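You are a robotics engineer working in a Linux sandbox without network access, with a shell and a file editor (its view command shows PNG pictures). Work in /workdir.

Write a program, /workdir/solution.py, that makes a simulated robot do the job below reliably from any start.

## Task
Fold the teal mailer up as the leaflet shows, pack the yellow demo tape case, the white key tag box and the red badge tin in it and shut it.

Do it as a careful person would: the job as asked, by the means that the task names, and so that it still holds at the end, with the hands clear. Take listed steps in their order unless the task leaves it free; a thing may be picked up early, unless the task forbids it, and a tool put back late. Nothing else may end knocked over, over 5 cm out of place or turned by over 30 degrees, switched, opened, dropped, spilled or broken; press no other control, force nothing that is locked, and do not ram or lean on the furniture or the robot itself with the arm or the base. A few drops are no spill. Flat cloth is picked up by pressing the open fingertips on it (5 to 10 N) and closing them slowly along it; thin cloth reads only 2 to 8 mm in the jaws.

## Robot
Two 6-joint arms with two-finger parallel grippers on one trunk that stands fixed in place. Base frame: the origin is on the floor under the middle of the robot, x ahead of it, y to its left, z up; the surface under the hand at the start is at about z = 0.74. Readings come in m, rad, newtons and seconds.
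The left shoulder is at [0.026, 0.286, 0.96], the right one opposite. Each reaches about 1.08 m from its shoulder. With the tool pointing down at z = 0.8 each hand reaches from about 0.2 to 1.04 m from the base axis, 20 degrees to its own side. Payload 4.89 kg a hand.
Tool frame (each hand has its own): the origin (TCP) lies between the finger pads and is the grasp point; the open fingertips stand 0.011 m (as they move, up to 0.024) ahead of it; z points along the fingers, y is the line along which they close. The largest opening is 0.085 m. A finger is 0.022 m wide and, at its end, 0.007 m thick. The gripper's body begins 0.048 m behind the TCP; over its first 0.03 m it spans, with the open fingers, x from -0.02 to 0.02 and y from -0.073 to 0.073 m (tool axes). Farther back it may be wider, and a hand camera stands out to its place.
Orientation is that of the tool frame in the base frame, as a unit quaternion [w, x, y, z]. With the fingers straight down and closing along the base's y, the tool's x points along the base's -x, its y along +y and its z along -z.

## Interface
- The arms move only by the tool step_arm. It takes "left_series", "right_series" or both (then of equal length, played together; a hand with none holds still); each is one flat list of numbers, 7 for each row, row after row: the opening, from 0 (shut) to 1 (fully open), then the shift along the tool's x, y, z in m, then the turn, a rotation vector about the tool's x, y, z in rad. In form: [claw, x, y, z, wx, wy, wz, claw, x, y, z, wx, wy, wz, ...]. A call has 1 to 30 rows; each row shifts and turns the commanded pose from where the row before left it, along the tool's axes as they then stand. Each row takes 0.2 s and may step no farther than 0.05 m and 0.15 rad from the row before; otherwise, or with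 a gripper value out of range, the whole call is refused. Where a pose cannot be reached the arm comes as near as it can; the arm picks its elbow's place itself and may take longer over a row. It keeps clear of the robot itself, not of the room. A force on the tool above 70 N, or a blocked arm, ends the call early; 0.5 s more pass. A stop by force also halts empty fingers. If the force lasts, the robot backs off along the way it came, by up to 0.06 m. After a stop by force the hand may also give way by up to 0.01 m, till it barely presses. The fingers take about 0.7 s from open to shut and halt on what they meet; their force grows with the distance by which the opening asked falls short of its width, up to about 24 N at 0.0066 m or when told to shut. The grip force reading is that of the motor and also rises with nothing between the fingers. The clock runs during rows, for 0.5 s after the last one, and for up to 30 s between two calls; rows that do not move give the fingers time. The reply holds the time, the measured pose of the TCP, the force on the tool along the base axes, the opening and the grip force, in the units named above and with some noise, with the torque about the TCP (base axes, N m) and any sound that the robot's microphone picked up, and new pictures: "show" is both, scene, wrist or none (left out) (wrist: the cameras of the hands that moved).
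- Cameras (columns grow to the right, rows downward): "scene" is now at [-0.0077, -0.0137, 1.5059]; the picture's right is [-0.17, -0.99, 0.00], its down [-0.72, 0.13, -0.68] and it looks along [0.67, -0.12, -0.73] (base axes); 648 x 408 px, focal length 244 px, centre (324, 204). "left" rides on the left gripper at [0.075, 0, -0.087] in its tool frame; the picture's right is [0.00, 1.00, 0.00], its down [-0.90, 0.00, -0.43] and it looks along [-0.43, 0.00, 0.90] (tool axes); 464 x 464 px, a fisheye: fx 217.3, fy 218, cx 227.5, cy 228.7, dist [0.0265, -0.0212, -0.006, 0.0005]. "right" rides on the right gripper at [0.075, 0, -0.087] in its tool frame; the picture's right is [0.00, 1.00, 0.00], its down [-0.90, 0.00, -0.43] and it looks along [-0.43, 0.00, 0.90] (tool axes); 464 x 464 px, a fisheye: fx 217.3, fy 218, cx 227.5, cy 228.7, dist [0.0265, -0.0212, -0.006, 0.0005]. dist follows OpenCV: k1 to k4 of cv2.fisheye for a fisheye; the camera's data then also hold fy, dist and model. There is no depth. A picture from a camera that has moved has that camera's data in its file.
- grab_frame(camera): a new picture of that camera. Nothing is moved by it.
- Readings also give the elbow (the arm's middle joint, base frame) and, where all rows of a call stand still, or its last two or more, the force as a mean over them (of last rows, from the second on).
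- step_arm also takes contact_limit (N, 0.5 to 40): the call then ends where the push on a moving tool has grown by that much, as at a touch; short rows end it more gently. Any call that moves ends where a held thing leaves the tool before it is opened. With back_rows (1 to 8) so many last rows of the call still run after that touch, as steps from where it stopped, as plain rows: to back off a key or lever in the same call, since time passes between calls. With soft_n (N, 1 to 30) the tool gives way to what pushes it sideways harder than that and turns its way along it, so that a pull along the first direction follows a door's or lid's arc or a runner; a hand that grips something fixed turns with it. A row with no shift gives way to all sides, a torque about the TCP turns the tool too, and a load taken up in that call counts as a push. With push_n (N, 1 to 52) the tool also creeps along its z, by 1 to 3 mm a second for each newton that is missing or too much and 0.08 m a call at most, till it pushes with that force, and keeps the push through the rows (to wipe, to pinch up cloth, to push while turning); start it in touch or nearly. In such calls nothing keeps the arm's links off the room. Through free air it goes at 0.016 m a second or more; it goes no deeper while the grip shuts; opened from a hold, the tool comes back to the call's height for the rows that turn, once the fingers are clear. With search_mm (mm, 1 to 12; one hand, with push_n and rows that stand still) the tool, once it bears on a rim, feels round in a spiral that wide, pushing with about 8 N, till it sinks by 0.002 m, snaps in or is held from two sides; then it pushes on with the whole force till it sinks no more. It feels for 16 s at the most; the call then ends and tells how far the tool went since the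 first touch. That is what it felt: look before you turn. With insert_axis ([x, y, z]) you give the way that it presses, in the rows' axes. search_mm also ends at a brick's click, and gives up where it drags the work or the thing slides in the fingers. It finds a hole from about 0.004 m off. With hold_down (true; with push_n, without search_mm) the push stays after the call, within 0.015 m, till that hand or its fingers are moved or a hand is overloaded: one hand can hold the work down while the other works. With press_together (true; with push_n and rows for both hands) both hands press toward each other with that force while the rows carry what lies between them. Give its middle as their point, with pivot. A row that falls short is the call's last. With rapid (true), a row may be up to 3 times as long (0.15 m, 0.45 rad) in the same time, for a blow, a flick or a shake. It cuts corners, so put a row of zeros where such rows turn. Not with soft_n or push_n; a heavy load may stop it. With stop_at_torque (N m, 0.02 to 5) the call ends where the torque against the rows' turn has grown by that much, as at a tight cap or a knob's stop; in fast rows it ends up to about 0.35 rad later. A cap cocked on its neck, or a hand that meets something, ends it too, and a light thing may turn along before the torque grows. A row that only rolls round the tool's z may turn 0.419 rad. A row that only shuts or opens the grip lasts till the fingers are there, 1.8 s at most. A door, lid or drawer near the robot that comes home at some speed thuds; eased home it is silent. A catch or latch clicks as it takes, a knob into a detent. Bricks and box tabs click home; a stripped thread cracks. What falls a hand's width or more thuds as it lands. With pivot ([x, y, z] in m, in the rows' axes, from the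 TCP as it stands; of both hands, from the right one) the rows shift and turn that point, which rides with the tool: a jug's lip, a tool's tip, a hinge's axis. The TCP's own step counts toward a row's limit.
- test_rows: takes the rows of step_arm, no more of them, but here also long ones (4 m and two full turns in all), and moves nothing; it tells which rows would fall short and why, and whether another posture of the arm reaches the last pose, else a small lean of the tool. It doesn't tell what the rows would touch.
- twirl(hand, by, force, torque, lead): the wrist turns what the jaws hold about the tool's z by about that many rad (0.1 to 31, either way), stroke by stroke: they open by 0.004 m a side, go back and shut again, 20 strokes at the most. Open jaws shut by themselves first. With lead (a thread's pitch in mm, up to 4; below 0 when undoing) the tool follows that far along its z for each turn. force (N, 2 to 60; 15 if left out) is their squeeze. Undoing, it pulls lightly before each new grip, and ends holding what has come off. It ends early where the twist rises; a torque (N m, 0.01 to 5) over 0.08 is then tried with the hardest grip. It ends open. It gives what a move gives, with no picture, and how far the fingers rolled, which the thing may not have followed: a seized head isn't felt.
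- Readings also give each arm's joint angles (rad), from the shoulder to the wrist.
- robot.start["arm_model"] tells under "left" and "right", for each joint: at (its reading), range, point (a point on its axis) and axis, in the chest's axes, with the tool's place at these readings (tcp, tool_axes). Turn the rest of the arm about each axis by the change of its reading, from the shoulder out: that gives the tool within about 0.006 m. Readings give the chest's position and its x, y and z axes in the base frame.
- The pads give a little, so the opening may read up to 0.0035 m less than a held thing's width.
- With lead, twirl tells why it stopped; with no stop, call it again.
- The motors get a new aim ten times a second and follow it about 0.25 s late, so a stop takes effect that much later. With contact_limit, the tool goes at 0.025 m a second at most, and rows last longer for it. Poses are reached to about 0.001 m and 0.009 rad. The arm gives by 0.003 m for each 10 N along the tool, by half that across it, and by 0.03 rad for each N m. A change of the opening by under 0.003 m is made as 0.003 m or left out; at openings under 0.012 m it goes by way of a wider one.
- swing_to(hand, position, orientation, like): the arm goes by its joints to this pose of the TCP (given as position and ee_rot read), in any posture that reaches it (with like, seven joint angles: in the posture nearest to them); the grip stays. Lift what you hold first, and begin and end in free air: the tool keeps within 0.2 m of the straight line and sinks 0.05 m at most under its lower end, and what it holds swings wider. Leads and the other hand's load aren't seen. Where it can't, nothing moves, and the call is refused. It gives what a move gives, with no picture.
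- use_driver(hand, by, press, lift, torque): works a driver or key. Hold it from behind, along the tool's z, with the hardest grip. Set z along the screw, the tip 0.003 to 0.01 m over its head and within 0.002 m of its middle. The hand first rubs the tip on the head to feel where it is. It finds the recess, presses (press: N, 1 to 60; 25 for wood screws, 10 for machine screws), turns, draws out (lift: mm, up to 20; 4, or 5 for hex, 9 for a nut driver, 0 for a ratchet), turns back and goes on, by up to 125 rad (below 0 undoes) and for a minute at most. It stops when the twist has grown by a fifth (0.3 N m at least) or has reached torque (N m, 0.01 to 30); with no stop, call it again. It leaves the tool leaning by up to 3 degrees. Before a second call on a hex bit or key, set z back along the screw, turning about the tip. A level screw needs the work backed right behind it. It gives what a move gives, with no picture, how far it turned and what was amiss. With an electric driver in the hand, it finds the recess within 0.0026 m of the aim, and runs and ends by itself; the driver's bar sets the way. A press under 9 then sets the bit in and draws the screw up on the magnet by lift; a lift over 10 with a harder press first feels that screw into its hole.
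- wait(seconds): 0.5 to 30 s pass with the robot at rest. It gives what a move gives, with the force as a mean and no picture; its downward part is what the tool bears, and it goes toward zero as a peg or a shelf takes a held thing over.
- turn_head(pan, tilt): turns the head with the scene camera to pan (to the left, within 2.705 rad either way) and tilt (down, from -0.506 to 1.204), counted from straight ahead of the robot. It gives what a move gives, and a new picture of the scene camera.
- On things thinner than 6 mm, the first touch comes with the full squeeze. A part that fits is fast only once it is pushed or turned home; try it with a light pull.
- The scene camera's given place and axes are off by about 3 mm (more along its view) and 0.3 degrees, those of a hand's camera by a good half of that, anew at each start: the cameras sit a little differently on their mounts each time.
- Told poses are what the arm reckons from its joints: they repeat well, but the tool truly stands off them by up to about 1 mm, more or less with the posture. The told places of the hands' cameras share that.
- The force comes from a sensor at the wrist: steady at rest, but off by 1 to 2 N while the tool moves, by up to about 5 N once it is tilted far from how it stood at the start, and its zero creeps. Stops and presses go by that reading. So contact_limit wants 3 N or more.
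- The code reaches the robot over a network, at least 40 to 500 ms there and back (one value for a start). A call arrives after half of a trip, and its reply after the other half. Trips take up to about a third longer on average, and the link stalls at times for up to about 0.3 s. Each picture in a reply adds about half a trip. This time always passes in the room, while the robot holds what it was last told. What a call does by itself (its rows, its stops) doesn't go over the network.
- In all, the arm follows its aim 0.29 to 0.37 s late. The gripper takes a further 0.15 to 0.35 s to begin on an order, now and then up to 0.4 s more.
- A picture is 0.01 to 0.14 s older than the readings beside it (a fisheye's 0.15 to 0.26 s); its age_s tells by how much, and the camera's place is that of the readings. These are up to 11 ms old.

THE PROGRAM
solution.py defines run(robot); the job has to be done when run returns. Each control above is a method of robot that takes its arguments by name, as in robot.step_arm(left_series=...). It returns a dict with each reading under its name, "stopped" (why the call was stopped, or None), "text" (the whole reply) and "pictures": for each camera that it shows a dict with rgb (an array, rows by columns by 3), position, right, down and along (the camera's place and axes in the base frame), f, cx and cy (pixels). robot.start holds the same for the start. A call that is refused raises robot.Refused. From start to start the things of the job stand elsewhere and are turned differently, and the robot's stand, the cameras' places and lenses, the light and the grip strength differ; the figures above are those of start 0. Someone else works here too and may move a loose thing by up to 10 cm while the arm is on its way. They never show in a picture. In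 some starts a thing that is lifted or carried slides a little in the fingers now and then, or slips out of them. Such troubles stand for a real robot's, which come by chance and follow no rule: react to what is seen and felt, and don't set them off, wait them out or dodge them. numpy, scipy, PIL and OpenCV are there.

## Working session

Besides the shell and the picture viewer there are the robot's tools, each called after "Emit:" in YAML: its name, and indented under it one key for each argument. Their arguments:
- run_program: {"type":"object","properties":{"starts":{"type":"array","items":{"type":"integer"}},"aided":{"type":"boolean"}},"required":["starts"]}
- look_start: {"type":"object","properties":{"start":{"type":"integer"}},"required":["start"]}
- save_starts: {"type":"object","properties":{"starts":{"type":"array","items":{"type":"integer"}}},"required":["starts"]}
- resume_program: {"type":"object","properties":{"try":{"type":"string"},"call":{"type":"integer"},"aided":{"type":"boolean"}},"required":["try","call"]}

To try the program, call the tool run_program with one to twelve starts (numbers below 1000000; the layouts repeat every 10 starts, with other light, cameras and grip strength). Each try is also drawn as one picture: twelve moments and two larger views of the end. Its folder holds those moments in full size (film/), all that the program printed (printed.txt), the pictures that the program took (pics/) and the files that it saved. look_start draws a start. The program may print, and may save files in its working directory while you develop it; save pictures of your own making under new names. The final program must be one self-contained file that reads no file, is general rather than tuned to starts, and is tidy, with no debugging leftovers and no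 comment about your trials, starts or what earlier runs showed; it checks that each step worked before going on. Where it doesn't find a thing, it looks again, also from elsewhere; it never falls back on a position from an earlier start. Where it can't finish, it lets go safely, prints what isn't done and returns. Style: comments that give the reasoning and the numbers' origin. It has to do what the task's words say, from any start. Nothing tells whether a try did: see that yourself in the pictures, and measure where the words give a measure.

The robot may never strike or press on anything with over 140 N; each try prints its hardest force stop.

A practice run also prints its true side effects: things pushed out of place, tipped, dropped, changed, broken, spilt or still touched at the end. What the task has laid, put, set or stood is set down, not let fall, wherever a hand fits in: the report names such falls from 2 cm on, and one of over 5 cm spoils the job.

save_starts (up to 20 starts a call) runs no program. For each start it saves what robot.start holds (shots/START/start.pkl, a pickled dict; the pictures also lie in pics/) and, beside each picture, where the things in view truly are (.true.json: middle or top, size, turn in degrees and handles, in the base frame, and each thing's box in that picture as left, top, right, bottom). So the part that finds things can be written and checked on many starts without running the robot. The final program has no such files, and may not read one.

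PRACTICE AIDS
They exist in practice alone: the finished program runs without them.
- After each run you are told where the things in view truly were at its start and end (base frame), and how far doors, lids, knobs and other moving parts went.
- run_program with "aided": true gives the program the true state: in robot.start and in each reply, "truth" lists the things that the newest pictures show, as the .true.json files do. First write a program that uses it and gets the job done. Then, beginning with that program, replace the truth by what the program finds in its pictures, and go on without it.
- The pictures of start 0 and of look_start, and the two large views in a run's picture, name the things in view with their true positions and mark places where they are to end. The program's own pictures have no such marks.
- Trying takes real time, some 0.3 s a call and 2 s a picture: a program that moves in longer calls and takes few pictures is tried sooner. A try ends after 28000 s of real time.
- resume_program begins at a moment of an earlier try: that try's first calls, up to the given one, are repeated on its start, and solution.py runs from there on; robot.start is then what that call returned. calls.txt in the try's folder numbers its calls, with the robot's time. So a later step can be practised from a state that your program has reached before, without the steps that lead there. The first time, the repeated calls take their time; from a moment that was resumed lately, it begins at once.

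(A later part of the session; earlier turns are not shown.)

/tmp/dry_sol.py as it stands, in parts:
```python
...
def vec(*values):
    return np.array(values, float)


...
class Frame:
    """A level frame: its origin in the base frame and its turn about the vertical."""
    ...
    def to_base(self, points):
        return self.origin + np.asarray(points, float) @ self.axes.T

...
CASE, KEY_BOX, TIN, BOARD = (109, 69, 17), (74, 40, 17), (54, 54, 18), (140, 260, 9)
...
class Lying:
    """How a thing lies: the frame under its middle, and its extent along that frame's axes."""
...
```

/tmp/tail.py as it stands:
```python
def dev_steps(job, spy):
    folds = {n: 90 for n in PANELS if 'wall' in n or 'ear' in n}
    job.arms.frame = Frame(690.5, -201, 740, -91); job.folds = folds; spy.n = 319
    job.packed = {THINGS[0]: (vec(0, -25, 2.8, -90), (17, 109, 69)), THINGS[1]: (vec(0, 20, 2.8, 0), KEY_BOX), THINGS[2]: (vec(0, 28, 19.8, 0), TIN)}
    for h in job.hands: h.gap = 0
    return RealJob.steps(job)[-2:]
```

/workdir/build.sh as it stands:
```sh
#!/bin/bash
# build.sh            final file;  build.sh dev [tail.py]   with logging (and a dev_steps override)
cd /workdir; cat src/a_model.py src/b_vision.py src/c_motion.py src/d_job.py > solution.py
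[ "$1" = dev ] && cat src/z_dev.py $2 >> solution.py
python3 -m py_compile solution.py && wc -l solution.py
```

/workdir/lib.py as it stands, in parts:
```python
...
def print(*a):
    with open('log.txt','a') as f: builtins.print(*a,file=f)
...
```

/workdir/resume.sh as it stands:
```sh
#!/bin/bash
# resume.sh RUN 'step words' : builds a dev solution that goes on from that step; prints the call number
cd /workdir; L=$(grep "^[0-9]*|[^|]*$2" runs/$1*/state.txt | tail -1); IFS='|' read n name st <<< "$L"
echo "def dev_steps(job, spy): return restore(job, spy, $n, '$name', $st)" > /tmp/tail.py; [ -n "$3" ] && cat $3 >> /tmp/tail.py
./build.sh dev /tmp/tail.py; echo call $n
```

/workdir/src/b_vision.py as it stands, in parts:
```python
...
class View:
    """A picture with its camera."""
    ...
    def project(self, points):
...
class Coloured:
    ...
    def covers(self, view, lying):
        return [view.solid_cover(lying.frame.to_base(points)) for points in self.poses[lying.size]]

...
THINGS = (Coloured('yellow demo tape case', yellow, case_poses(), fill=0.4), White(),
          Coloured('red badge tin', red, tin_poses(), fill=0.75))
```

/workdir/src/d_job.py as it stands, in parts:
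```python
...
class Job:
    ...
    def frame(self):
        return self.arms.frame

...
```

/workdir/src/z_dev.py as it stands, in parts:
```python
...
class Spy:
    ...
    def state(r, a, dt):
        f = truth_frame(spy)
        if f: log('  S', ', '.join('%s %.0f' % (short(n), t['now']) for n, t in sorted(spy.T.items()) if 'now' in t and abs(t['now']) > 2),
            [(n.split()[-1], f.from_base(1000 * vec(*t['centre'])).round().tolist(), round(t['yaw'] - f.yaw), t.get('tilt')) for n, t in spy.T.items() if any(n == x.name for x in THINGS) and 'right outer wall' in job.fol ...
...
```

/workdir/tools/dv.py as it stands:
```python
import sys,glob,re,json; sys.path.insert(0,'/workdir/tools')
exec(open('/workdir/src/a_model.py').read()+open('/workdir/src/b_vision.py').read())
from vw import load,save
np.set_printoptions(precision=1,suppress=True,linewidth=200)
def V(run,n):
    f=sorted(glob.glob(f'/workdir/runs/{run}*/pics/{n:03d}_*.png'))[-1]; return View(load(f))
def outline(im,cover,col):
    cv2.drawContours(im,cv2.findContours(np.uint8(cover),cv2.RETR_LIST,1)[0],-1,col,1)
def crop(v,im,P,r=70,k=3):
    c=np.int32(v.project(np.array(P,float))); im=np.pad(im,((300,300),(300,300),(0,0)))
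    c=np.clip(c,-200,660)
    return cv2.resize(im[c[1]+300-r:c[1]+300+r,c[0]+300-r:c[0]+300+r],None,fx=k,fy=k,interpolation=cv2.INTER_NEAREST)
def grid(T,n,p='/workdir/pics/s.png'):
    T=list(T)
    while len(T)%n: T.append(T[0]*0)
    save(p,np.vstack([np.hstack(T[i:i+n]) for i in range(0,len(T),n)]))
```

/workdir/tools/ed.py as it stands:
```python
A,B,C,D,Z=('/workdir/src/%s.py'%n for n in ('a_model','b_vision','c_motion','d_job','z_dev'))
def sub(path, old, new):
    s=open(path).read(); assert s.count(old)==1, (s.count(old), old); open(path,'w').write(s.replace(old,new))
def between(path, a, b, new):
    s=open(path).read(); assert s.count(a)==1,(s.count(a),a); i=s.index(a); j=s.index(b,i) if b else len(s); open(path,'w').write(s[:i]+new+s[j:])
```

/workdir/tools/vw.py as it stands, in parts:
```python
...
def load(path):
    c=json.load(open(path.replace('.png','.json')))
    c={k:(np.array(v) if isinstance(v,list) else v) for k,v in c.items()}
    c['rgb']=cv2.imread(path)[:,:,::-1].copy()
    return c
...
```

Emit:
run_program:
  starts: [20,21,23,24,25,26,27,28,29,32]
  aided: true

```text
start 20: the program ran to its end; ended at 41 s after 29 calls; force stops 0; side effects: none; picture: runs/044_start20/film.png
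truly, at the start (base frame, m): teal mailer middle [0.67, -0.254, 0.741], turned -77.0 degrees; yellow demo tape case middle [0.84, 0.075, 0.783], turned -90.0 degrees; teal mailer inside top [0.674, -0.253, 0.743], turned -77.0 degrees; white key tag box middle [0.648, 0.111, 0.757], turned -27.0 degrees; red badge tin middle [0.76, 0.075, 0.758], turned -90.0 degrees; teal mailer front wall middle [0.578, -0.275, 0.741], turned to 0.0 degrees (shut 90.0, open 0.0); teal mailer right front ear middle [0.605, -0.388, 0.741], turned to -0.0 degrees (shut 90.0, open 0.0); teal mailer right outer wall middle [0.699, -0.38, 0.741], turned to -0.0 degrees (shut 90.0, open 0.0); teal mailer left front ear middle [0.553, -0.161, 0.741], turned to -0.0 degrees (shut 90.0, open 0.0); teal mailer right wall top middle [0.707, -0.418, 0.741], turned to 0.0 degrees (shut 90.0, open 0.0); teal mailer back wall middle [0.762, -0.233, 0.741], turned to -0.0 degrees (shut 90.0, open 0.0); teal mailer left outer wall middle [0.641, -0.128, 0.741], turned to -0.0 degrees (shut 90.0, open 0.0); teal mailer right back ear middle [0.787, -0.347, 0.741], turned to 0.0 degrees (shut 90.0, open 0.0); order board middle [0.75, 0.075, 0.744], turned -90.0 degrees; teal mailer right inner wall middle [0.716, -0.455, 0.741], turned to 0.0 degrees (shut 90.0, open 0.0); teal mailer left wall top middle [0.633, -0.09, 0.741], turned to 0.0 degrees (shut 90.0, open 0.0)
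truly, at the end (base frame, m): teal mailer middle [0.67, -0.254, 0.741], turned -77.0 degrees; yellow demo tape case middle [0.84, 0.075, 0.783], turned -90.0 degrees; teal mailer inside top [0.674, -0.253, 0.743], turned -77.0 degrees; white key tag box middle [0.648, 0.111, 0.757], turned -27.0 degrees; red badge tin middle [0.76, 0.075, 0.758], turned -90.0 degrees; order board middle [0.75, 0.075, 0.744], turned -90.0 degrees; green patch plug middle [0.862, 0.218, 0.754], turned -90.0 degrees; teal mailer left inner wall middle [0.624, -0.053, 0.741], turned to 0.0 degrees (shut 90.0, open 0.0); teal mailer left back ear middle [0.735, -0.12, 0.741], turned to 0.0 degrees (shut 90.0, open 0.0); teal mailer left lid wing middle [0.829, -0.107, 0.741], turned to 0.0 degrees (shut 90.0, open 0.0); teal mailer left wall top middle [0.633, -0.09, 0.741], turned to 0.0 degrees (shut 90.0, open 0.0); red patch plug middle [0.862, 0.258, 0.754], turned -90.0 degrees; teal mailer right back ear middle [0.787, -0.347, 0.741], turned to 0.0 degrees (shut 90.0, open 0.0); teal mailer right outer wall middle [0.699, -0.38, 0.741], turned to -0.0 degrees (shut 90.0, open 0.0); teal mailer right wall top middle [0.707, -0.418, 0.741], turned to 0.0 degrees (shut 90.0, open 0.0); teal mailer right inner wall middle [0.716, -0.455, 0.741], turned to 0.0 degrees (shut 90.0, open 0.0)
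truly, parts that move: teal mailer front wall turns from 90 (shut) to 0 (open) degrees: 0 at the start, 0 to 0 on the way, 0 at the end; teal mailer right front ear turns from 90 (shut) to 0 (open) degrees: -0 at the start, -0 to -0 on the way, -0 at the end; teal mailer right outer wall turns from 90 (shut) to 0 (open) degrees: -0 at the start, -0 to -0 on the way, -0 at the end; teal mailer left front ear turns from 90 (shut) to 0 (open) degrees: -0 at the start, -0 to -0 on the way, -0 at the end; teal mailer right wall top turns from 90 (shut) to 0 (open) degrees: 0 at the start, 0 to 0 on the way, 0 at the end; teal mailer back wall turns from 90 (shut) to 0 (open) degrees: -0 at the start, -0 to -0 on the way, -0 at the end; teal mailer left outer wall turns from 90 (shut) to 0 (open) degrees: -0 at the start, -0 to -0 on the way, -0 at the end; teal mailer right back ear turns from 90 (shut) to 0 (open) degrees: 0 at the start, 0 to 0 on the way, 0 at the end
The mailer is folded, packed and shut.

start 21: the program ran to its end; ended at 39 s after 29 calls; force stops 0; side effects: none; picture: runs/044_start21/film.png
truly, at the start (base frame, m): teal mailer middle [0.788, -0.257, 0.741], turned -115.0 degrees; yellow demo tape case middle [0.89, 0.075, 0.783], turned -90.0 degrees; teal mailer inside top [0.792, -0.258, 0.743], turned -115.0 degrees; white key tag box middle [0.707, 0.029, 0.757], turned 59.0 degrees; red badge tin middle [0.81, 0.075, 0.758], turned -90.0 degrees; teal mailer right front ear middle [0.655, -0.324, 0.741], turned to -0.0 degrees (shut 90.0, open 0.0); order board middle [0.8, 0.075, 0.744], turned -90.0 degrees; teal mailer right inner wall middle [0.702, -0.444, 0.741], turned to 0.0 degrees (shut 90.0,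 open 0.0); teal mailer right wall top middle [0.718, -0.41, 0.741], turned to 0.0 degrees (shut 90.0, open 0.0); teal mailer front wall middle [0.702, -0.218, 0.741], turned to 0.0 degrees (shut 90.0, open 0.0); teal mailer right outer wall middle [0.734, -0.374, 0.741], turned to -0.0 degrees (shut 90.0, open 0.0); teal mailer left front ear middle [0.752, -0.112, 0.741], turned to -0.0 degrees (shut 90.0, open 0.0)
truly, at the end (base frame, m): teal mailer middle [0.788, -0.257, 0.741], turned -115.0 degrees; yellow demo tape case middle [0.89, 0.075, 0.783], turned -90.0 degrees; teal mailer inside top [0.792, -0.258, 0.743], turned -115.0 degrees; white key tag box middle [0.707, 0.029, 0.757], turned 59.0 degrees; red badge tin middle [0.81, 0.075, 0.758], turned -90.0 degrees; order board middle [0.8, 0.075, 0.744], turned -90.0 degrees; teal mailer left inner wall middle [0.874, -0.069, 0.741], turned to 0.0 degrees (shut 90.0, open 0.0); green patch plug middle [0.912, 0.218, 0.754], turned -90.0 degrees; teal mailer left wall top middle [0.858, -0.104, 0.741], turned to 0.0 degrees (shut 90.0, open 0.0); teal mailer left front ear middle [0.752, -0.112, 0.741], turned to -0.0 degrees (shut 90.0, open 0.0); red patch plug middle [0.912, 0.258, 0.754], turned -90.0 degrees; teal mailer right outer wall middle [0.734, -0.374, 0.741], turned to -0.0 degrees (shut 90.0, open 0.0); teal mailer right wall top middle [0.718, -0.41, 0.741], turned to 0.0 degrees (shut 90.0, open 0.0); teal mailer left outer wall middle [0.842, -0.139, 0.741], turned to -0.0 degrees (shut 90.0, open 0.0); teal mailer right back ear middle [0.824, -0.401, 0.741], turned to 0.0 degrees (shut 90.0, open 0.0); teal mailer right inner wall middle [0.702, -0.444, 0.741], turned to 0.0 degrees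 (shut 90.0, open 0.0)
truly, parts that move: teal mailer right front ear turns from 90 (shut) to 0 (open) degrees: -0 at the start, -0 to -0 on the way, -0 at the end; teal mailer right inner wall turns from 90 (shut) to 0 (open) degrees: 0 at the start, 0 to 0 on the way, 0 at the end; teal mailer right wall top turns from 90 (shut) to 0 (open) degrees: 0 at the start, 0 to 0 on the way, 0 at the end; teal mailer front wall turns from 90 (shut) to 0 (open) degrees: 0 at the start, 0 to 0 on the way, 0 at the end; teal mailer right outer wall turns from 90 (shut) to 0 (open) degrees: -0 at the start, -0 to -0 on the way, -0 at the end; teal mailer left front ear turns from 90 (shut) to 0 (open) degrees: -0 at the start, -0 to -0 on the way, -0 at the end; teal mailer left outer wall turns from 90 (shut) to 0 (open) degrees: -0 at the start, -0 to -0 on the way, -0 at the end; teal mailer left inner wall turns from 90 (shut) to 0 (open) degrees: 0 at the start, 0 to 0 on the way, 0 at the end
The mailer is folded, packed and shut.

start 23: the program ran to its end; ended at 44 s after 29 calls; force stops 0; side effects: none; picture: runs/044_start23/film.png
truly, at the start (base frame, m): teal mailer middle [0.672, -0.256, 0.741], turned -108.0 degrees; yellow demo tape case middle [0.733, 0.123, 0.783], turned -89.0 degrees; teal mailer inside top [0.676, -0.257, 0.743], turned -108.0 degrees; white key tag box middle [0.554, 0.165, 0.757], turned -14.0 degrees; red badge tin middle [0.653, 0.122, 0.758], turned -89.0 degrees; teal mailer right front ear middle [0.547, -0.338, 0.741], turned to -0.0 degrees (shut 90.0, open 0.0); teal mailer front wall middle [0.582, -0.227, 0.741], turned to 0.0 degrees (shut 90.0, open 0.0); order board middle [0.643,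 0.121, 0.744], turned -89.0 degrees; teal mailer right outer wall middle [0.632, -0.379, 0.741], turned to -0.0 degrees (shut 90.0, open 0.0); teal mailer right wall top middle [0.62, -0.416, 0.741], turned to 0.0 degrees (shut 90.0, open 0.0); teal mailer right inner wall middle [0.608, -0.452, 0.741], turned to 0.0 degrees (shut 90.0, open 0.0); teal mailer right back ear middle [0.724, -0.395, 0.741], turned to 0.0 degrees (shut 90.0, open 0.0); teal mailer left front ear middle [0.619, -0.117, 0.741], turned to -0.0 degrees (shut 90.0, open 0.0); teal mailer back wall middle [0.762, -0.285, 0.741], turned to -0.0 degrees (shut 90.0, open 0.0); yellow patch plug middle [0.762, 0.228, 0.754], turned -90.0 degrees; green patch plug middle [0.762, 0.268, 0.754], turned -90.0 degrees
truly, at the end (base frame, m): teal mailer middle [0.672, -0.256, 0.741], turned -108.0 degrees; yellow demo tape case middle [0.733, 0.123, 0.783], turned -89.0 degrees; teal mailer inside top [0.676, -0.257, 0.743], turned -108.0 degrees; white key tag box middle [0.554, 0.165, 0.757], turned -14.0 degrees; red badge tin middle [0.653, 0.122, 0.758], turned -89.0 degrees; order board middle [0.643, 0.121, 0.744], turned -89.0 degrees; yellow patch plug middle [0.762, 0.228, 0.754], turned -90.0 degrees; green patch plug middle [0.762, 0.268, 0.754], turned -90.0 degrees; teal mailer left inner wall middle [0.735, -0.06, 0.741], turned to 0.0 degrees (shut 90.0, open 0.0); teal mailer right back ear middle [0.724, -0.395, 0.741], turned to 0.0 degrees (shut 90.0, open 0.0); red patch plug middle [0.762, 0.308, 0.754], turned -90.0 degrees; teal mailer right lid wing middle [0.817, -0.417, 0.741], turned to 0.0 degrees (shut 90.0, open 0.0); teal mailer back wall middle [0.762, -0.285, 0.741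], turned to -0.0 degrees (shut 90.0, open 0.0); teal mailer left wall top middle [0.724, -0.096, 0.741], turned to 0.0 degrees (shut 90.0, open 0.0); teal mailer left front ear middle [0.619, -0.117, 0.741], turned to -0.0 degrees (shut 90.0, open 0.0); teal mailer right outer wall middle [0.632, -0.379, 0.741], turned to -0.0 degrees (shut 90.0, open 0.0)
truly, parts that move: teal mailer right front ear turns from 90 (shut) to 0 (open) degrees: -0 at the start, -0 to -0 on the way, -0 at the end; teal mailer front wall turns from 90 (shut) to 0 (open) degrees: 0 at the start, 0 to 0 on the way, 0 at the end; teal mailer right outer wall turns from 90 (shut) to 0 (open) degrees: -0 at the start, -0 to -0 on the way, -0 at the end; teal mailer right wall top turns from 90 (shut) to 0 (open) degrees: 0 at the start, 0 to 0 on the way, 0 at the end; teal mailer right inner wall turns from 90 (shut) to 0 (open) degrees: 0 at the start, 0 to 0 on the way, 0 at the end; teal mailer right back ear turns from 90 (shut) to 0 (open) degrees: 0 at the start, 0 to 0 on the way, 0 at the end; teal mailer left front ear turns from 90 (shut) to 0 (open) degrees: -0 at the start, -0 to -0 on the way, -0 at the end; teal mailer back wall turns from 90 (shut) to 0 (open) degrees: -0 at the start, -0 to -0 on the way, -0 at the end
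The mailer is folded, packed and shut.

start 24: the program ran to its end; ended at 39 s after 29 calls; force stops 0; side effects: none; picture: runs/044_start24/film.png
truly, at the start (base frame, m): teal mailer middle [0.774, -0.175, 0.741], turned -131.0 degrees; yellow demo tape case middle [0.89, 0.125, 0.783], turned -90.0 degrees; teal mailer inside top [0.777, -0.177, 0.743], turned -131.0 degrees; white key tag box middle [0.689, 0.08, 0.757], turned -114.0 degrees; red badge tin middle [0.81, 0.125, 0.758], turned -90.0 degrees; teal mailer right wall top middle [0.663, -0.301, 0.741], turned to 0.0 degrees (shut 90.0, open 0.0); teal mailer right inner wall middle [0.638, -0.329, 0.741], turned to 0.0 degrees (shut 90.0, open 0.0); teal mailer right front ear middle [0.628, -0.2, 0.741], turned to -0.0 degrees (shut 90.0, open 0.0); teal mailer right outer wall middle [0.689, -0.271, 0.741], turned to -0.0 degrees (shut 90.0, open 0.0); teal mailer right back ear middle [0.767, -0.323, 0.741], turned to 0.0 degrees (shut 90.0, open 0.0); teal mailer front wall middle [0.704, -0.112, 0.741], turned to 0.0 degrees (shut 90.0, open 0.0); teal mailer back wall middle [0.846, -0.237, 0.741], turned to -0.0 degrees (shut 90.0, open 0.0); order board middle [0.8, 0.125, 0.744], turned -90.0 degrees; teal mailer right lid wing middle [0.843, -0.38, 0.741], turned to 0.0 degrees (shut 90.0, open 0.0); teal mailer left front ear middle [0.782, -0.026, 0.741], turned to -0.0 degrees (shut 90.0, open 0.0); teal mailer lid middle [0.915, -0.299, 0.741], turned to -0.0 degrees (shut 90.0, open 0.0)
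truly, at the end (base frame, m): teal mailer middle [0.774, -0.175, 0.741], turned -131.0 degrees; yellow demo tape case middle [0.89, 0.125, 0.783], turned -90.0 degrees; teal mailer inside top [0.777, -0.177, 0.743], turned -131.0 degrees; white key tag box middle [0.689, 0.08, 0.757], turned -114.0 degrees; red badge tin middle [0.81, 0.125, 0.758], turned -90.0 degrees; order board middle [0.8, 0.125, 0.744], turned -90.0 degrees; teal mailer left front ear middle [0.782, -0.026, 0.741], turned to -0.0 degrees (shut 90.0, open 0.0); green patch plug middle [0.912, 0.268, 0.754], turned -90.0 degrees; teal mailer left inner wall middle [0.911, -0.02, 0.741], turned to 0.0 degrees (shut 90.0, open 0.0); teal mailer left wall top middle [0.885, -0.049, 0.741], turned to 0.0 degrees (shut 90.0, open 0.0); red patch plug middle [0.912, 0.308, 0.754], turned -90.0 degrees; teal mailer left outer wall middle [0.86, -0.078, 0.741], turned to -0.0 degrees (shut 90.0, open 0.0); teal mailer right back ear middle [0.767, -0.323, 0.741], turned to 0.0 degrees (shut 90.0, open 0.0); teal mailer right lid wing middle [0.843, -0.38, 0.741], turned to 0.0 degrees (shut 90.0, open 0.0); blue patch plug middle [0.912, 0.348, 0.754], turned -90.0 degrees; teal mailer right wall top middle [0.663, -0.301, 0.741], turned to 0.0 degrees (shut 90.0, open 0.0)
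truly, parts that move: teal mailer right wall top turns from 90 (shut) to 0 (open) degrees: 0 at the start, 0 to 0 on the way, 0 at the end; teal mailer right inner wall turns from 90 (shut) to 0 (open) degrees: 0 at the start, 0 to 0 on the way, 0 at the end; teal mailer right front ear turns from 90 (shut) to 0 (open) degrees: -0 at the start, -0 to -0 on the way, -0 at the end; teal mailer right outer wall turns from 90 (shut) to 0 (open) degrees: -0 at the start, -0 to -0 on the way, -0 at the end; teal mailer right back ear turns from 90 (shut) to 0 (open) degrees: 0 at the start, 0 to 0 on the way, 0 at the end; teal mailer front wall turns from 90 (shut) to 0 (open) degrees: 0 at the start, 0 to 0 on the way, 0 at the end; teal mailer back wall turns from 90 (shut) to 0 (open) degrees: -0 at the start, -0 to -0 on the way, -0 at the end; teal mailer right lid wing turns from 90 (shut) to 0 (open) degrees: 0 at the start, 0 to 0 on the way, 0 at the end
The mailer is folded, packed and shut.

start 25: the program ran to its end; ended at 41 s after 29 calls; force stops 0; side effects: none; picture: runs/044_start25/film.png
truly, at the start (base frame, m): teal mailer middle [0.738, -0.207, 0.741], turned -96.0 degrees; yellow demo tape case middle [0.89, 0.125, 0.783], turned -90.0 degrees; teal mailer inside top [0.742, -0.208, 0.743], turned -96.0 degrees; white key tag box middle [0.689, 0.133, 0.757], turned 85.0 degrees; red badge tin middle [0.81, 0.125, 0.758], turned -90.0 degrees; order board middle [0.8, 0.125, 0.744], turned -90.0 degrees; teal mailer front wall middle [0.644, -0.198, 0.741], turned to 0.0 degrees (shut 90.0, open 0.0); teal mailer right front ear middle [0.633, -0.313, 0.741], turned to -0.0 degrees (shut 90.0, open 0.0); teal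 mailer left front ear middle [0.657, -0.082, 0.741], turned to -0.0 degrees (shut 90.0, open 0.0); teal mailer left inner wall middle [0.759, -0.002, 0.741], turned to 0.0 degrees (shut 90.0, open 0.0); yellow patch plug middle [0.912, 0.228, 0.754], turned -90.0 degrees; green patch plug middle [0.912, 0.268, 0.754], turned -90.0 degrees; red patch plug middle [0.912, 0.308, 0.754], turned -90.0 degrees; blue patch plug middle [0.912, 0.348, 0.754], turned -90.0 degrees; teal mailer right outer wall middle [0.724, -0.336, 0.741], turned to -0.0 degrees (shut 90.0, open 0.0); teal mailer left wall top middle [0.755, -0.04, 0.741], turned to 0.0 degrees (shut 90.0, open 0.0)
truly, at the end (base frame, m): teal mailer middle [0.738, -0.207, 0.741], turned -96.0 degrees; yellow demo tape case middle [0.89, 0.125, 0.783], turned -90.0 degrees; teal mailer inside top [0.742, -0.208, 0.743], turned -96.0 degrees; white key tag box middle [0.689, 0.133, 0.757], turned 85.0 degrees; red badge tin middle [0.81, 0.125, 0.758], turned -90.0 degrees; order board middle [0.8, 0.125, 0.744], turned -90.0 degrees; teal mailer left inner wall middle [0.759, -0.002, 0.741], turned to 0.0 degrees (shut 90.0, open 0.0); teal mailer left wall top middle [0.755, -0.04, 0.741], turned to 0.0 degrees (shut 90.0, open 0.0); green patch plug middle [0.912, 0.268, 0.754], turned -90.0 degrees; red patch plug middle [0.912, 0.308, 0.754], turned -90.0 degrees; teal mailer left outer wall middle [0.751, -0.079, 0.741], turned to -0.0 degrees (shut 90.0, open 0.0); teal mailer right wall top middle [0.72, -0.374, 0.741], turned to 0.0 degrees (shut 90.0, open 0.0); teal mailer right inner wall middle [0.716, -0.412, 0.741], turned to 0.0 degrees (shut 90.0, open 0.0); teal mailer right outer wall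 middle [0.724, -0.336, 0.741], turned to -0.0 degrees (shut 90.0, open 0.0); teal mailer right back ear middle [0.818, -0.333, 0.741], turned to 0.0 degrees (shut 90.0, open 0.0); teal mailer left back ear middle [0.843, -0.101, 0.741], turned to 0.0 degrees (shut 90.0, open 0.0)
truly, parts that move: teal mailer front wall turns from 90 (shut) to 0 (open) degrees: 0 at the start, 0 to 0 on the way, 0 at the end; teal mailer right front ear turns from 90 (shut) to 0 (open) degrees: -0 at the start, -0 to -0 on the way, -0 at the end; teal mailer left front ear turns from 90 (shut) to 0 (open) degrees: -0 at the start, -0 to -0 on the way, -0 at the end; teal mailer left inner wall turns from 90 (shut) to 0 (open) degrees: 0 at the start, 0 to 0 on the way, 0 at the end; teal mailer right outer wall turns from 90 (shut) to 0 (open) degrees: -0 at the start, -0 to -0 on the way, -0 at the end; teal mailer left wall top turns from 90 (shut) to 0 (open) degrees: 0 at the start, 0 to 0 on the way, 0 at the end; teal mailer back wall turns from 90 (shut) to 0 (open) degrees: -0 at the start, -0 to -0 on the way, -0 at the end; teal mailer left outer wall turns from 90 (shut) to 0 (open) degrees: -0 at the start, -0 to -0 on the way, -0 at the end
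The mailer is folded, packed and shut.

start 26: the program ran to its end; ended at 35 s after 29 calls; force stops 0; side effects: none; picture: runs/044_start26/film.png
truly, at the start (base frame, m): teal mailer middle [0.582, -0.121, 0.741], turned -76.0 degrees; yellow demo tape case middle [0.74, 0.225, 0.783], turned -90.0 degrees; teal mailer inside top [0.586, -0.12, 0.743], turned -76.0 degrees; white key tag box middle [0.547, 0.192, 0.757], turned -73.0 degrees; red badge tin middle [0.66, 0.225, 0.758], turned -90.0 degrees; teal mailer front wall middle [0.49, -0.143, 0.741], turned to 0.0 degrees (shut 90.0, open 0.0); teal mailer right front ear middle [0.52, -0.256, 0.741], turned to -0.0 degrees (shut 90.0, open 0.0); teal mailer left front ear middle [0.463, -0.03, 0.741], turned to -0.0 degrees (shut 90.0, open 0.0); teal mailer right outer wall middle [0.613, -0.246, 0.741], turned to -0.0 degrees (shut 90.0, open 0.0); teal mailer back wall middle [0.674, -0.098, 0.741], turned to -0.0 degrees (shut 90.0, open 0.0); teal mailer left outer wall middle [0.551, 0.004, 0.741], turned to -0.0 degrees (shut 90.0, open 0.0); teal mailer right wall top middle [0.622, -0.284, 0.741], turned to 0.0 degrees (shut 90.0, open 0.0); teal mailer right back ear middle [0.7, -0.211, 0.741], turned to 0.0 degrees (shut 90.0, open 0.0); teal mailer left wall top middle [0.541, 0.042, 0.741], turned to 0.0 degrees (shut 90.0, open 0.0); teal mailer left back ear middle [0.644, 0.015, 0.741], turned to 0.0 degrees (shut 90.0, open 0.0); order board middle [0.65, 0.225, 0.744], turned -90.0 degrees
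truly, at the end (base frame, m): teal mailer middle [0.582, -0.121, 0.741], turned -76.0 degrees; yellow demo tape case middle [0.74, 0.225, 0.783], turned -90.0 degrees; teal mailer inside top [0.586, -0.12, 0.743], turned -76.0 degrees; white key tag box middle [0.547, 0.192, 0.757], turned -73.0 degrees; red badge tin middle [0.66, 0.225, 0.758], turned -90.0 degrees; order board middle [0.65, 0.225, 0.744], turned -90.0 degrees; yellow patch plug middle [0.762, 0.328, 0.754], turned -90.0 degrees; green patch plug middle [0.762, 0.368, 0.754], turned -90.0 degrees; teal mailer left inner wall middle [0.532, 0.079, 0.741], turned to 0.0 degrees (shut 90.0, open 0.0); red patch plug middle [0.762, 0.408, 0.754], turned -90.0 degrees; teal mailer left wall top middle [0.541, 0.042, 0.741], turned to 0.0 degrees (shut 90.0, open 0.0); teal mailer left back ear middle [0.644, 0.015, 0.741], turned to 0.0 degrees (shut 90.0, open 0.0); teal mailer left lid wing middle [0.738, 0.03, 0.741], turned to 0.0 degrees (shut 90.0, open 0.0); teal mailer left outer wall middle [0.551, 0.004, 0.741], turned to -0.0 degrees (shut 90.0, open 0.0); blue patch plug middle [0.762, 0.448, 0.754], turned -90.0 degrees; teal mailer right inner wall middle [0.632, -0.321, 0.741], turned to 0.0 degrees (shut 90.0, open 0.0)
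truly, parts that move: teal mailer front wall turns from 90 (shut) to 0 (open) degrees: 0 at the start, 0 to 0 on the way, 0 at the end; teal mailer right front ear turns from 90 (shut) to 0 (open) degrees: -0 at the start, -0 to -0 on the way, -0 at the end; teal mailer left front ear turns from 90 (shut) to 0 (open) degrees: -0 at the start, -0 to -0 on the way, -0 at the end; teal mailer right outer wall turns from 90 (shut) to 0 (open) degrees: -0 at the start, -0 to -0 on the way, -0 at the end; teal mailer back wall turns from 90 (shut) to 0 (open) degrees: -0 at the start, -0 to -0 on the way, -0 at the end; teal mailer left outer wall turns from 90 (shut) to 0 (open) degrees: -0 at the start, -0 to -0 on the way, -0 at the end; teal mailer right wall top turns from 90 (shut) to 0 (open) degrees: 0 at the start, 0 to 0 on the way, 0 at the end; teal mailer right back ear turns from 90 (shut) to 0 (open) degrees: 0 at the start, 0 to 0 on the way, 0 at the end
The mailer is folded, packed and shut.

start 27: the program ran to its end; ended at 34 s after 29 calls; force stops 0; side effects: none; picture: runs/044_start27/film.png
truly, at the start (base frame, m): teal mailer middle [0.726, -0.141, 0.741], turned -103.0 degrees; yellow demo tape case middle [0.89, 0.175, 0.783], turned -90.0 degrees; teal mailer inside top [0.73, -0.142, 0.743], turned -103.0 degrees; white key tag box middle [0.68, 0.166, 0.757], turned 101.0 degrees; red badge tin middle [0.81, 0.175, 0.758], turned -90.0 degrees; teal mailer right front ear middle [0.609, -0.234, 0.741], turned to -0.0 degrees (shut 90.0, open 0.0); teal mailer front wall middle [0.634, -0.12, 0.741], turned to 0.0 degrees (shut 90.0, open 0.0); red patch plug middle [0.912, 0.358, 0.754], turned -90.0 degrees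; blue patch plug middle [0.912, 0.398, 0.754], turned -90.0 degrees; order board middle [0.8, 0.175, 0.744], turned -90.0 degrees; green patch plug middle [0.912, 0.318, 0.754], turned -90.0 degrees; orange patch plug middle [0.912, 0.438, 0.754], turned -90.0 degrees; yellow patch plug middle [0.912, 0.278, 0.754], turned -90.0 degrees; purple patch plug middle [0.912, 0.478, 0.754], turned -90.0 degrees; teal mailer right outer wall middle [0.697, -0.267, 0.741], turned to -0.0 degrees (shut 90.0, open 0.0); teal mailer right wall top middle [0.688, -0.305, 0.741], turned to 0.0 degrees (shut 90.0, open 0.0)
truly, at the end (base frame, m): teal mailer middle [0.726, -0.141, 0.741], turned -103.0 degrees; yellow demo tape case middle [0.89, 0.175, 0.783], turned -90.0 degrees; teal mailer inside top [0.73, -0.142, 0.743], turned -103.0 degrees; white key tag box middle [0.68, 0.166, 0.757], turned 101.0 degrees; red badge tin middle [0.81, 0.175, 0.758], turned -90.0 degrees; order board middle [0.8, 0.175, 0.744], turned -90.0 degrees; teal mailer left inner wall middle [0.772, 0.06, 0.741], turned to 0.0 degrees (shut 90.0, open 0.0); teal mailer left wall top middle [0.764, 0.022, 0.741], turned to 0.0 degrees (shut 90.0, open 0.0); green patch plug middle [0.912, 0.318, 0.754], turned -90.0 degrees; teal mailer left outer wall middle [0.755, -0.016, 0.741], turned to -0.0 degrees (shut 90.0, open 0.0); red patch plug middle [0.912, 0.358, 0.754], turned -90.0 degrees; teal mailer right inner wall middle [0.68, -0.342, 0.741], turned to 0.0 degrees (shut 90.0, open 0.0); teal mailer left front ear middle [0.661, -0.007, 0.741], turned to -0.0 degrees (shut 90.0, open 0.0); teal mailer left back ear middle [0.843, -0.049, 0.741], turned to 0.0 degrees (shut 90.0,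 open 0.0); teal mailer right wall top middle [0.688, -0.305, 0.741], turned to 0.0 degrees (shut 90.0, open 0.0); teal mailer right back ear middle [0.791, -0.276, 0.741], turned to 0.0 degrees (shut 90.0, open 0.0)
truly, parts that move: teal mailer right front ear turns from 90 (shut) to 0 (open) degrees: -0 at the start, -0 to -0 on the way, -0 at the end; teal mailer front wall turns from 90 (shut) to 0 (open) degrees: 0 at the start, 0 to 0 on the way, 0 at the end; teal mailer right outer wall turns from 90 (shut) to 0 (open) degrees: -0 at the start, -0 to -0 on the way, -0 at the end; teal mailer right wall top turns from 90 (shut) to 0 (open) degrees: 0 at the start, 0 to 0 on the way, 0 at the end; teal mailer back wall turns from 90 (shut) to 0 (open) degrees: -0 at the start, -0 to -0 on the way, -0 at the end; teal mailer right back ear turns from 90 (shut) to 0 (open) degrees: 0 at the start, 0 to 0 on the way, 0 at the end; teal mailer left inner wall turns from 90 (shut) to 0 (open) degrees: 0 at the start, 0 to 0 on the way, 0 at the end; teal mailer lid turns from 90 (shut) to 0 (open) degrees: -0 at the start, -0 to -0 on the way, -0 at the end
The mailer is folded, packed and shut.

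start 28: the program ran to its end; ended at 37 s after 29 calls; force stops 0; side effects: none; picture: runs/044_start28/film.png
truly, at the start (base frame, m): teal mailer middle [0.663, -0.054, 0.741], turned -106.0 degrees; yellow demo tape case middle [0.79, 0.275, 0.783], turned -90.0 degrees; teal mailer inside top [0.667, -0.055, 0.743], turned -106.0 degrees; white key tag box middle [0.599, 0.318, 0.757], turned -57.0 degrees; red badge tin middle [0.71, 0.275, 0.758], turned -90.0 degrees; teal mailer front wall middle [0.573, -0.027, 0.741], turned to 0.0 degrees (shut 90.0, open 0.0); teal mailer right front ear middle [0.541, -0.139, 0.741], turned to -0.0 degrees (shut 90.0, open 0.0); teal mailer right outer wall middle [0.627, -0.178, 0.741], turned to -0.0 degrees (shut 90.0, open 0.0); teal mailer right wall top middle [0.617, -0.215, 0.741], turned to 0.0 degrees (shut 90.0, open 0.0); teal mailer back wall middle [0.754, -0.08, 0.741], turned to -0.0 degrees (shut 90.0, open 0.0); teal mailer right back ear middle [0.72, -0.191, 0.741], turned to 0.0 degrees (shut 90.0, open 0.0); teal mailer right inner wall middle [0.606, -0.252, 0.741], turned to 0.0 degrees (shut 90.0, open 0.0); teal mailer left front ear middle [0.606, 0.084, 0.741], turned to -0.0 degrees (shut 90.0, open 0.0); teal mailer left outer wall middle [0.699, 0.07, 0.741], turned to -0.0 degrees (shut 90.0, open 0.0); teal mailer left back ear middle [0.785, 0.032, 0.741], turned to 0.0 degrees (shut 90.0, open 0.0); teal mailer left wall top middle [0.71, 0.108, 0.741], turned to 0.0 degrees (shut 90.0, open 0.0)
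truly, at the end (base frame, m): teal mailer middle [0.663, -0.054, 0.741], turned -106.0 degrees; yellow demo tape case middle [0.79, 0.275, 0.783], turned -90.0 degrees; teal mailer inside top [0.667, -0.055, 0.743], turned -106.0 degrees; white key tag box middle [0.599, 0.318, 0.757], turned -57.0 degrees; red badge tin middle [0.71, 0.275, 0.758], turned -90.0 degrees; order board middle [0.7, 0.275, 0.744], turned -90.0 degrees; teal mailer left inner wall middle [0.721, 0.144, 0.741], turned to 0.0 degrees (shut 90.0, open 0.0); teal mailer left wall top middle [0.71, 0.108, 0.741], turned to 0.0 degrees (shut 90.0, open 0.0); green patch plug middle [0.812, 0.418, 0.754], turned -90.0 degrees; teal mailer left outer wall middle [0.699, 0.07, 0.741], turned to -0.0 degrees (shut 90.0, open 0.0); red patch plug middle [0.812, 0.458, 0.754], turned -90.0 degrees; teal mailer left front ear middle [0.606, 0.084, 0.741], turned to -0.0 degrees (shut 90.0, open 0.0); blue patch plug middle [0.812, 0.498, 0.754], turned -90.0 degrees; blue t-shirt middle [0.927, -0.473, 0.774], its own corners (two of the hem, then the upper outer ends) [[0.927, -0.542, 0.742], [0.927, -0.486, 0.741], [1.021, -0.446, 0.741], [0.845, -0.533, 0.745]], the middle of its top edge [0.932, -0.382, 0.741], 21% lying open; teal mailer left back ear middle [0.785, 0.032, 0.741], turned to 0.0 degrees (shut 90.0, open 0.0); yellow patch lead middle [0.945, 0.378, 0.752]
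truly, parts that move: teal mailer front wall turns from 90 (shut) to 0 (open) degrees: 0 at the start, 0 to 0 on the way, 0 at the end; teal mailer right front ear turns from 90 (shut) to 0 (open) degrees: -0 at the start, -0 to -0 on the way, -0 at the end; teal mailer right outer wall turns from 90 (shut) to 0 (open) degrees: -0 at the start, -0 to -0 on the way, -0 at the end; teal mailer right wall top turns from 90 (shut) to 0 (open) degrees: 0 at the start, 0 to 0 on the way, 0 at the end; teal mailer back wall turns from 90 (shut) to 0 (open) degrees: -0 at the start, -0 to -0 on the way, -0 at the end; teal mailer right back ear turns from 90 (shut) to 0 (open) degrees: 0 at the start, 0 to 0 on the way, 0 at the end; teal mailer right inner wall turns from 90 (shut) to 0 (open) degrees: 0 at the start, 0 to 0 on the way, 0 at the end; teal mailer left front ear turns from 90 (shut) to 0 (open) degrees: -0 at the start, -0 to -0 on the way, -0 at the end
The mailer is folded, packed and shut.

start 29: the program ran to its end; ended at 33 s after 29 calls; force stops 0; side effects: none; picture: runs/044_start29/film.png
truly, at the start (base frame, m): teal mailer middle [0.707, -0.2, 0.741], turned -78.0 degrees; yellow demo tape case middle [0.875, 0.123, 0.783], turned -89.0 degrees; teal mailer inside top [0.711, -0.199, 0.743], turned -78.0 degrees; white key tag box middle [0.69, 0.075, 0.757], turned 152.0 degrees; red badge tin middle [0.795, 0.121, 0.758], turned -89.0 degrees; teal mailer right inner wall middle [0.748, -0.402, 0.741], turned to 0.0 degrees (shut 90.0, open 0.0); teal mailer right wall top middle [0.74, -0.364, 0.741], turned to 0.0 degrees (shut 90.0, open 0.0); teal mailer right front ear middle [0.639, -0.333, 0.741],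 turned to -0.0 degrees (shut 90.0, open 0.0); teal mailer right outer wall middle [0.733, -0.326, 0.741], turned to -0.0 degrees (shut 90.0, open 0.0); teal mailer left inner wall middle [0.666, 0.002, 0.741], turned to 0.0 degrees (shut 90.0, open 0.0); teal mailer right back ear middle [0.821, -0.295, 0.741], turned to 0.0 degrees (shut 90.0, open 0.0); teal mailer front wall middle [0.615, -0.219, 0.741], turned to -0.0 degrees (shut 90.0, open 0.0); teal mailer left wall top middle [0.673, -0.035, 0.741], turned to 0.0 degrees (shut 90.0, open 0.0); order board middle [0.785, 0.121, 0.744], turned -89.0 degrees; teal mailer left front ear middle [0.592, -0.104, 0.741], turned to -0.0 degrees (shut 90.0, open 0.0); teal mailer left outer wall middle [0.681, -0.074, 0.741], turned to -0.0 degrees (shut 90.0, open 0.0)
truly, at the end (base frame, m): teal mailer middle [0.707, -0.2, 0.741], turned -78.0 degrees; yellow demo tape case middle [0.875, 0.123, 0.783], turned -89.0 degrees; teal mailer inside top [0.711, -0.199, 0.743], turned -78.0 degrees; white key tag box middle [0.69, 0.075, 0.757], turned 152.0 degrees; red badge tin middle [0.795, 0.121, 0.758], turned -89.0 degrees; order board middle [0.785, 0.121, 0.744], turned -89.0 degrees; teal mailer left inner wall middle [0.666, 0.002, 0.741], turned to 0.0 degrees (shut 90.0, open 0.0); green patch plug middle [0.912, 0.268, 0.754], turned -90.0 degrees; teal mailer left back ear middle [0.775, -0.067, 0.741], turned to 0.0 degrees (shut 90.0, open 0.0); teal mailer left wall top middle [0.673, -0.035, 0.741], turned to 0.0 degrees (shut 90.0, open 0.0); teal mailer left lid wing middle [0.869, -0.056, 0.741], turned to 0.0 degrees (shut 90.0, open 0.0); teal mailer right wall top middle [0.74, -0.364, 0.741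], turned to 0.0 degrees (shut 90.0, open 0.0); teal mailer right inner wall middle [0.748, -0.402, 0.741], turned to 0.0 degrees (shut 90.0, open 0.0); red patch plug middle [0.912, 0.308, 0.754], turned -90.0 degrees; teal mailer left outer wall middle [0.681, -0.074, 0.741], turned to -0.0 degrees (shut 90.0, open 0.0); teal mailer right outer wall middle [0.733, -0.326, 0.741], turned to -0.0 degrees (shut 90.0, open 0.0)
truly, parts that move: teal mailer right inner wall turns from 90 (shut) to 0 (open) degrees: 0 at the start, 0 to 0 on the way, 0 at the end; teal mailer right wall top turns from 90 (shut) to 0 (open) degrees: 0 at the start, 0 to 0 on the way, 0 at the end; teal mailer right front ear turns from 90 (shut) to 0 (open) degrees: -0 at the start, -0 to -0 on the way, -0 at the end; teal mailer right outer wall turns from 90 (shut) to 0 (open) degrees: -0 at the start, -0 to -0 on the way, -0 at the end; teal mailer left inner wall turns from 90 (shut) to 0 (open) degrees: 0 at the start, 0 to 0 on the way, 0 at the end; teal mailer right back ear turns from 90 (shut) to 0 (open) degrees: 0 at the start, 0 to 0 on the way, 0 at the end; teal mailer front wall turns from 90 (shut) to 0 (open) degrees: -0 at the start, -0 to -0 on the way, -0 at the end; teal mailer left wall top turns from 90 (shut) to 0 (open) degrees: 0 at the start, 0 to 0 on the way, 0 at the end
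The mailer is folded, packed and shut.

start 32: the program ran to its end; ended at 31 s after 29 calls; force stops 0; side effects: none; picture: runs/044_start32/film.png
truly, at the start (base frame, m): teal mailer middle [0.652, -0.195, 0.741], turned -114.0 degrees; yellow demo tape case middle [0.74, 0.125, 0.783], turned -90.0 degrees; teal mailer inside top [0.655, -0.197, 0.743], turned -114.0 degrees; white key tag box middle [0.556, 0.08, 0.757], turned 178.0 degrees; red badge tin middle [0.66, 0.125, 0.758], turned -90.0 degrees; teal mailer right wall top middle [0.583, -0.348, 0.741], turned to 0.0 degrees (shut 90.0, open 0.0); teal mailer right inner wall middle [0.567, -0.383, 0.741], turned to 0.0 degrees (shut 90.0, open 0.0); green patch plug middle [0.762, 0.268, 0.754], turned -90.0 degrees; teal mailer right outer wall middle [0.599, -0.313, 0.741], turned to -0.0 degrees (shut 90.0, open 0.0); yellow patch plug middle [0.762, 0.228, 0.754], turned -90.0 degrees; red patch plug middle [0.762, 0.308, 0.754], turned -90.0 degrees; order board middle [0.65, 0.125, 0.744], turned -90.0 degrees; teal mailer right front ear middle [0.519, -0.263, 0.741], turned to -0.0 degrees (shut 90.0, open 0.0); blue patch plug middle [0.762, 0.348, 0.754], turned -90.0 degrees; teal mailer right back ear middle [0.689, -0.34, 0.741], turned to 0.0 degrees (shut 90.0, open 0.0); orange patch plug middle [0.762, 0.388, 0.754], turned -90.0 degrees
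truly, at the end (base frame, m): teal mailer middle [0.652, -0.195, 0.741], turned -114.0 degrees; yellow demo tape case middle [0.74, 0.125, 0.783], turned -90.0 degrees; teal mailer inside top [0.655, -0.197, 0.743], turned -114.0 degrees; white key tag box middle [0.556, 0.08, 0.757], turned 178.0 degrees; red badge tin middle [0.66, 0.125, 0.758], turned -90.0 degrees; order board middle [0.65, 0.125, 0.744], turned -90.0 degrees; yellow patch plug middle [0.762, 0.228, 0.754], turned -90.0 degrees; teal mailer left inner wall middle [0.736, -0.007, 0.741], turned to 0.0 degrees (shut 90.0, open 0.0); green patch plug middle [0.762, 0.268, 0.754], turned -90.0 degrees; teal mailer left front ear middle [0.614, -0.051, 0.741], turned to -0.0 degrees (shut 90.0, open 0.0); teal mailer left wall top middle [0.72, -0.042, 0.741], turned to 0.0 degrees (shut 90.0, open 0.0); red patch plug middle [0.762, 0.308, 0.754], turned -90.0 degrees; teal mailer left outer wall middle [0.705, -0.078, 0.741], turned to -0.0 degrees (shut 90.0, open 0.0); teal mailer right lid wing middle [0.778, -0.371, 0.741], turned to 0.0 degrees (shut 90.0, open 0.0); teal mailer right back ear middle [0.689, -0.34, 0.741], turned to 0.0 degrees (shut 90.0, open 0.0); blue patch plug middle [0.762, 0.348, 0.754], turned -90.0 degrees
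truly, parts that move: teal mailer right wall top turns from 90 (shut) to 0 (open) degrees: 0 at the start, 0 to 0 on the way, 0 at the end; teal mailer right inner wall turns from 90 (shut) to 0 (open) degrees: 0 at the start, 0 to 0 on the way, 0 at the end; teal mailer right outer wall turns from 90 (shut) to 0 (open) degrees: -0 at the start, -0 to -0 on the way, -0 at the end; teal mailer right front ear turns from 90 (shut) to 0 (open) degrees: -0 at the start, -0 to -0 on the way, -0 at the end; teal mailer right back ear turns from 90 (shut) to 0 (open) degrees: 0 at the start, 0 to 0 on the way, 0 at the end; teal mailer back wall turns from 90 (shut) to 0 (open) degrees: -0 at the start, -0 to -0 on the way, -0 at the end; teal mailer left back ear turns from 90 (shut) to 0 (open) degrees: 0 at the start, 0 to 0 on the way, 0 at the end; teal mailer left outer wall turns from 90 (shut) to 0 (open) degrees: -0 at the start, -0 to -0 on the way, -0 at the end
The mailer is folded, packed and shut.
```

```bash
cd /workdir
cat >> tools/dv.py <<'EOF'
def dataset():
    out=[]
    for d in sorted(glob.glob('/workdir/runs/044_*')):
        fs=sorted(glob.glob(d+'/pics/*.png'))[3:]; T=json.loads(open(d+'/truth.txt').readlines()[-1])['T']
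        L=[Lying(Frame(*(1000*vec(*T[th.name]['centre'][:2])),749,T[th.name]['yaw']),size) for th,size in zip(THINGS,((109,17,69),KEY_BOX,TIN))]
        b=T['order board']; m=T['teal mailer']
        out.append(dict(name=d[-2:],views=[View(load(f)) for f in fs],true=L,board=Frame(*(1000*vec(*b['centre'][:2])),740,b['yaw']),blank=Frame(*(1000*vec(*m['centre'][:2])),740,m['yaw'])))
    return out
EOF
cat > t7.py <<'EOF'
exec(open('tools/dv.py').read())
D=dataset()
def wb(v):
    r,g,b=cv2.split(v.rgb); wood=(g>np.percentile(g,70))&(r>b+5)
    return np.median(v.rgb[wood],0)
def at(v,P): 
    p=np.int32(v.project(np.array(P,float)).round()); return v.rgb[p[1],p[0]]
for d in D:
    c,k,t=d['true']; s=d['name']
    for i in (0,4,5):
        v=d['views'][i]
        print(s,i,'wood',wb(v).round().astype(int),'top',at(v,c.frame.to_base((45,0,69))).round().astype(int),at(v,c.frame.to_base((-45,0,69))).round().astype(int),'tin',at(v,t.frame.to_base((0,16,18))).round().astype(int) if i<5 else '','mat',at(v,d['board'].to_base((-50,0,9))).round().astype(int) if i<5 else '')
EOF
python3 t7.py
```

```text
20 0 wood [243 225 211] top [253 240 218] [253 240 220] tin [254 169 166] mat [206 205 206]
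20 4 wood [235 220 207] top [245 233 214] [243 229 205] tin [235 132 126] mat [150 151 157]
20 5 wood [237 222 208] top [245 238 225] [226 201 152] tin  mat 
21 0 wood [231 213 202] top [118  91  70] [242 227 205] tin [243 171 165] mat [201 197 194]
21 4 wood [222 206 192] top [227 212 191] [224 208 185] tin [223 137 130] mat [158 153 150]
21 5 wood [217 201 188] top [227 215 201] [212 188 150] tin  mat 
23 0 wood [208 192 179] top [231 217 197] [225 211 189] tin [233 189 185] mat [154 150 151]
23 4 wood [245 224 206] top [254 234 195] [246 218 161] tin [255 201 195] mat [158 153 156]
23 5 wood [232 215 204] top [250 242 233] [228 202 140] tin  mat 
24 0 wood [249 227 210] top [255 246 218] [255 244 216] tin [254 170 159] mat [211 204 197]
24 4 wood [242 221 201] top [250 232 201] [245 224 189] tin [245 131 119] mat [150 148 148]
24 5 wood [223 204 187] top [234 225 208] [219 197 150] tin  mat 
25 0 wood [236 202 182] top [253 222 186] [250 220 183] tin [255 127 112] mat [187 174 165]
25 4 wood [232 200 178] top [243 210 166] [241 207 161] tin [242  88  71] mat [139 126 120]
25 5 wood [253 220 198] top [255 252 229] [253 209 142] tin  mat 
26 0 wood [217 197 177] top [222 201 159] [214 190 131] tin [196  86  83] mat [119 124 134]
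26 4 wood [226 207 189] top [237 220 189] [235 216 183] tin [221 127 125] mat [130 136 147]
26 5 wood [226 207 189] top [236 219 187] [207 185 134] tin  mat 
27 0 wood [237 210 191] top [249 225 194] [245 221 190] tin [252 146 138] mat [173 165 167]
27 4 wood [238 212 194] top [247 224 198] [243 216 183] tin [237 124 115] mat [150 146 152]
27 5 wood [235 209 193] top [241 226 206] [225 197 144] tin  mat 
28 0 wood [255 245 227] top [254 232 188] [255 249 221] tin [255 135 127] mat [183 179 183]
28 4 wood [236 218 202] top [244 227 202] [238 220 193] tin [231 131 124] mat [143 141 149]
28 5 wood [231 212 196] top [245 232 212] [222 195 142] tin  mat 
29 0 wood [215 191 179] top [230 208 180] [227 205 177] tin [233 130 122] mat [171 164 163]
29 4 wood [235 209 190] top [245 220 185] [240 212 172] tin [243 108  97] mat [129 121 123]
29 5 wood [224 200 184] top [237 222 204] [221 189 132] tin  mat 
32 0 wood [244 213 196] top [254 229 197] [254 253 254] tin [254 203 197] mat [184 169 165]
32 4 wood [254 232 212] top [254 245 207] [255 242 199] tin [254 137 126] mat [164 153 153]
32 5 wood [243 214 197] top [253 236 217] [246 215 176] tin  mat 
```

```bash
cd /workdir && cat > t7.py <<'EOF'
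exec(open('tools/dv.py').read())
D=dataset()
def ymap(v):
    r,g,b=cv2.split(v.rgb); wood=(g>np.percentile(g,60))&(r>b+12)&(r<250)
    k=np.median((g-b)[wood])/np.median((r-g)[wood])
    return g-b-(k+0.2)*np.abs(r-g)-5-np.clip(r-248,0,7)*1.5
T=[]
for d in D:
    c=d['true'][0]
    for i in (2,4,5):
        v=d['views'][i]; im=v.rgb.clip(0,255).astype(np.uint8); y=ymap(v)
        m=np.dstack([np.uint8(255*(y>0))]*3); outline(m,THINGS[0].covers(v,c)[0],(255,0,0))
        T+=[crop(v,x,c.frame.to_base((0,0,45)),75,1) for x in (im,m)]
grid([cv2.resize(t,(120,120),interpolation=cv2.INTER_AREA) for t in T],12)
EOF
python3 t7.py
```

```text
(no output)
```

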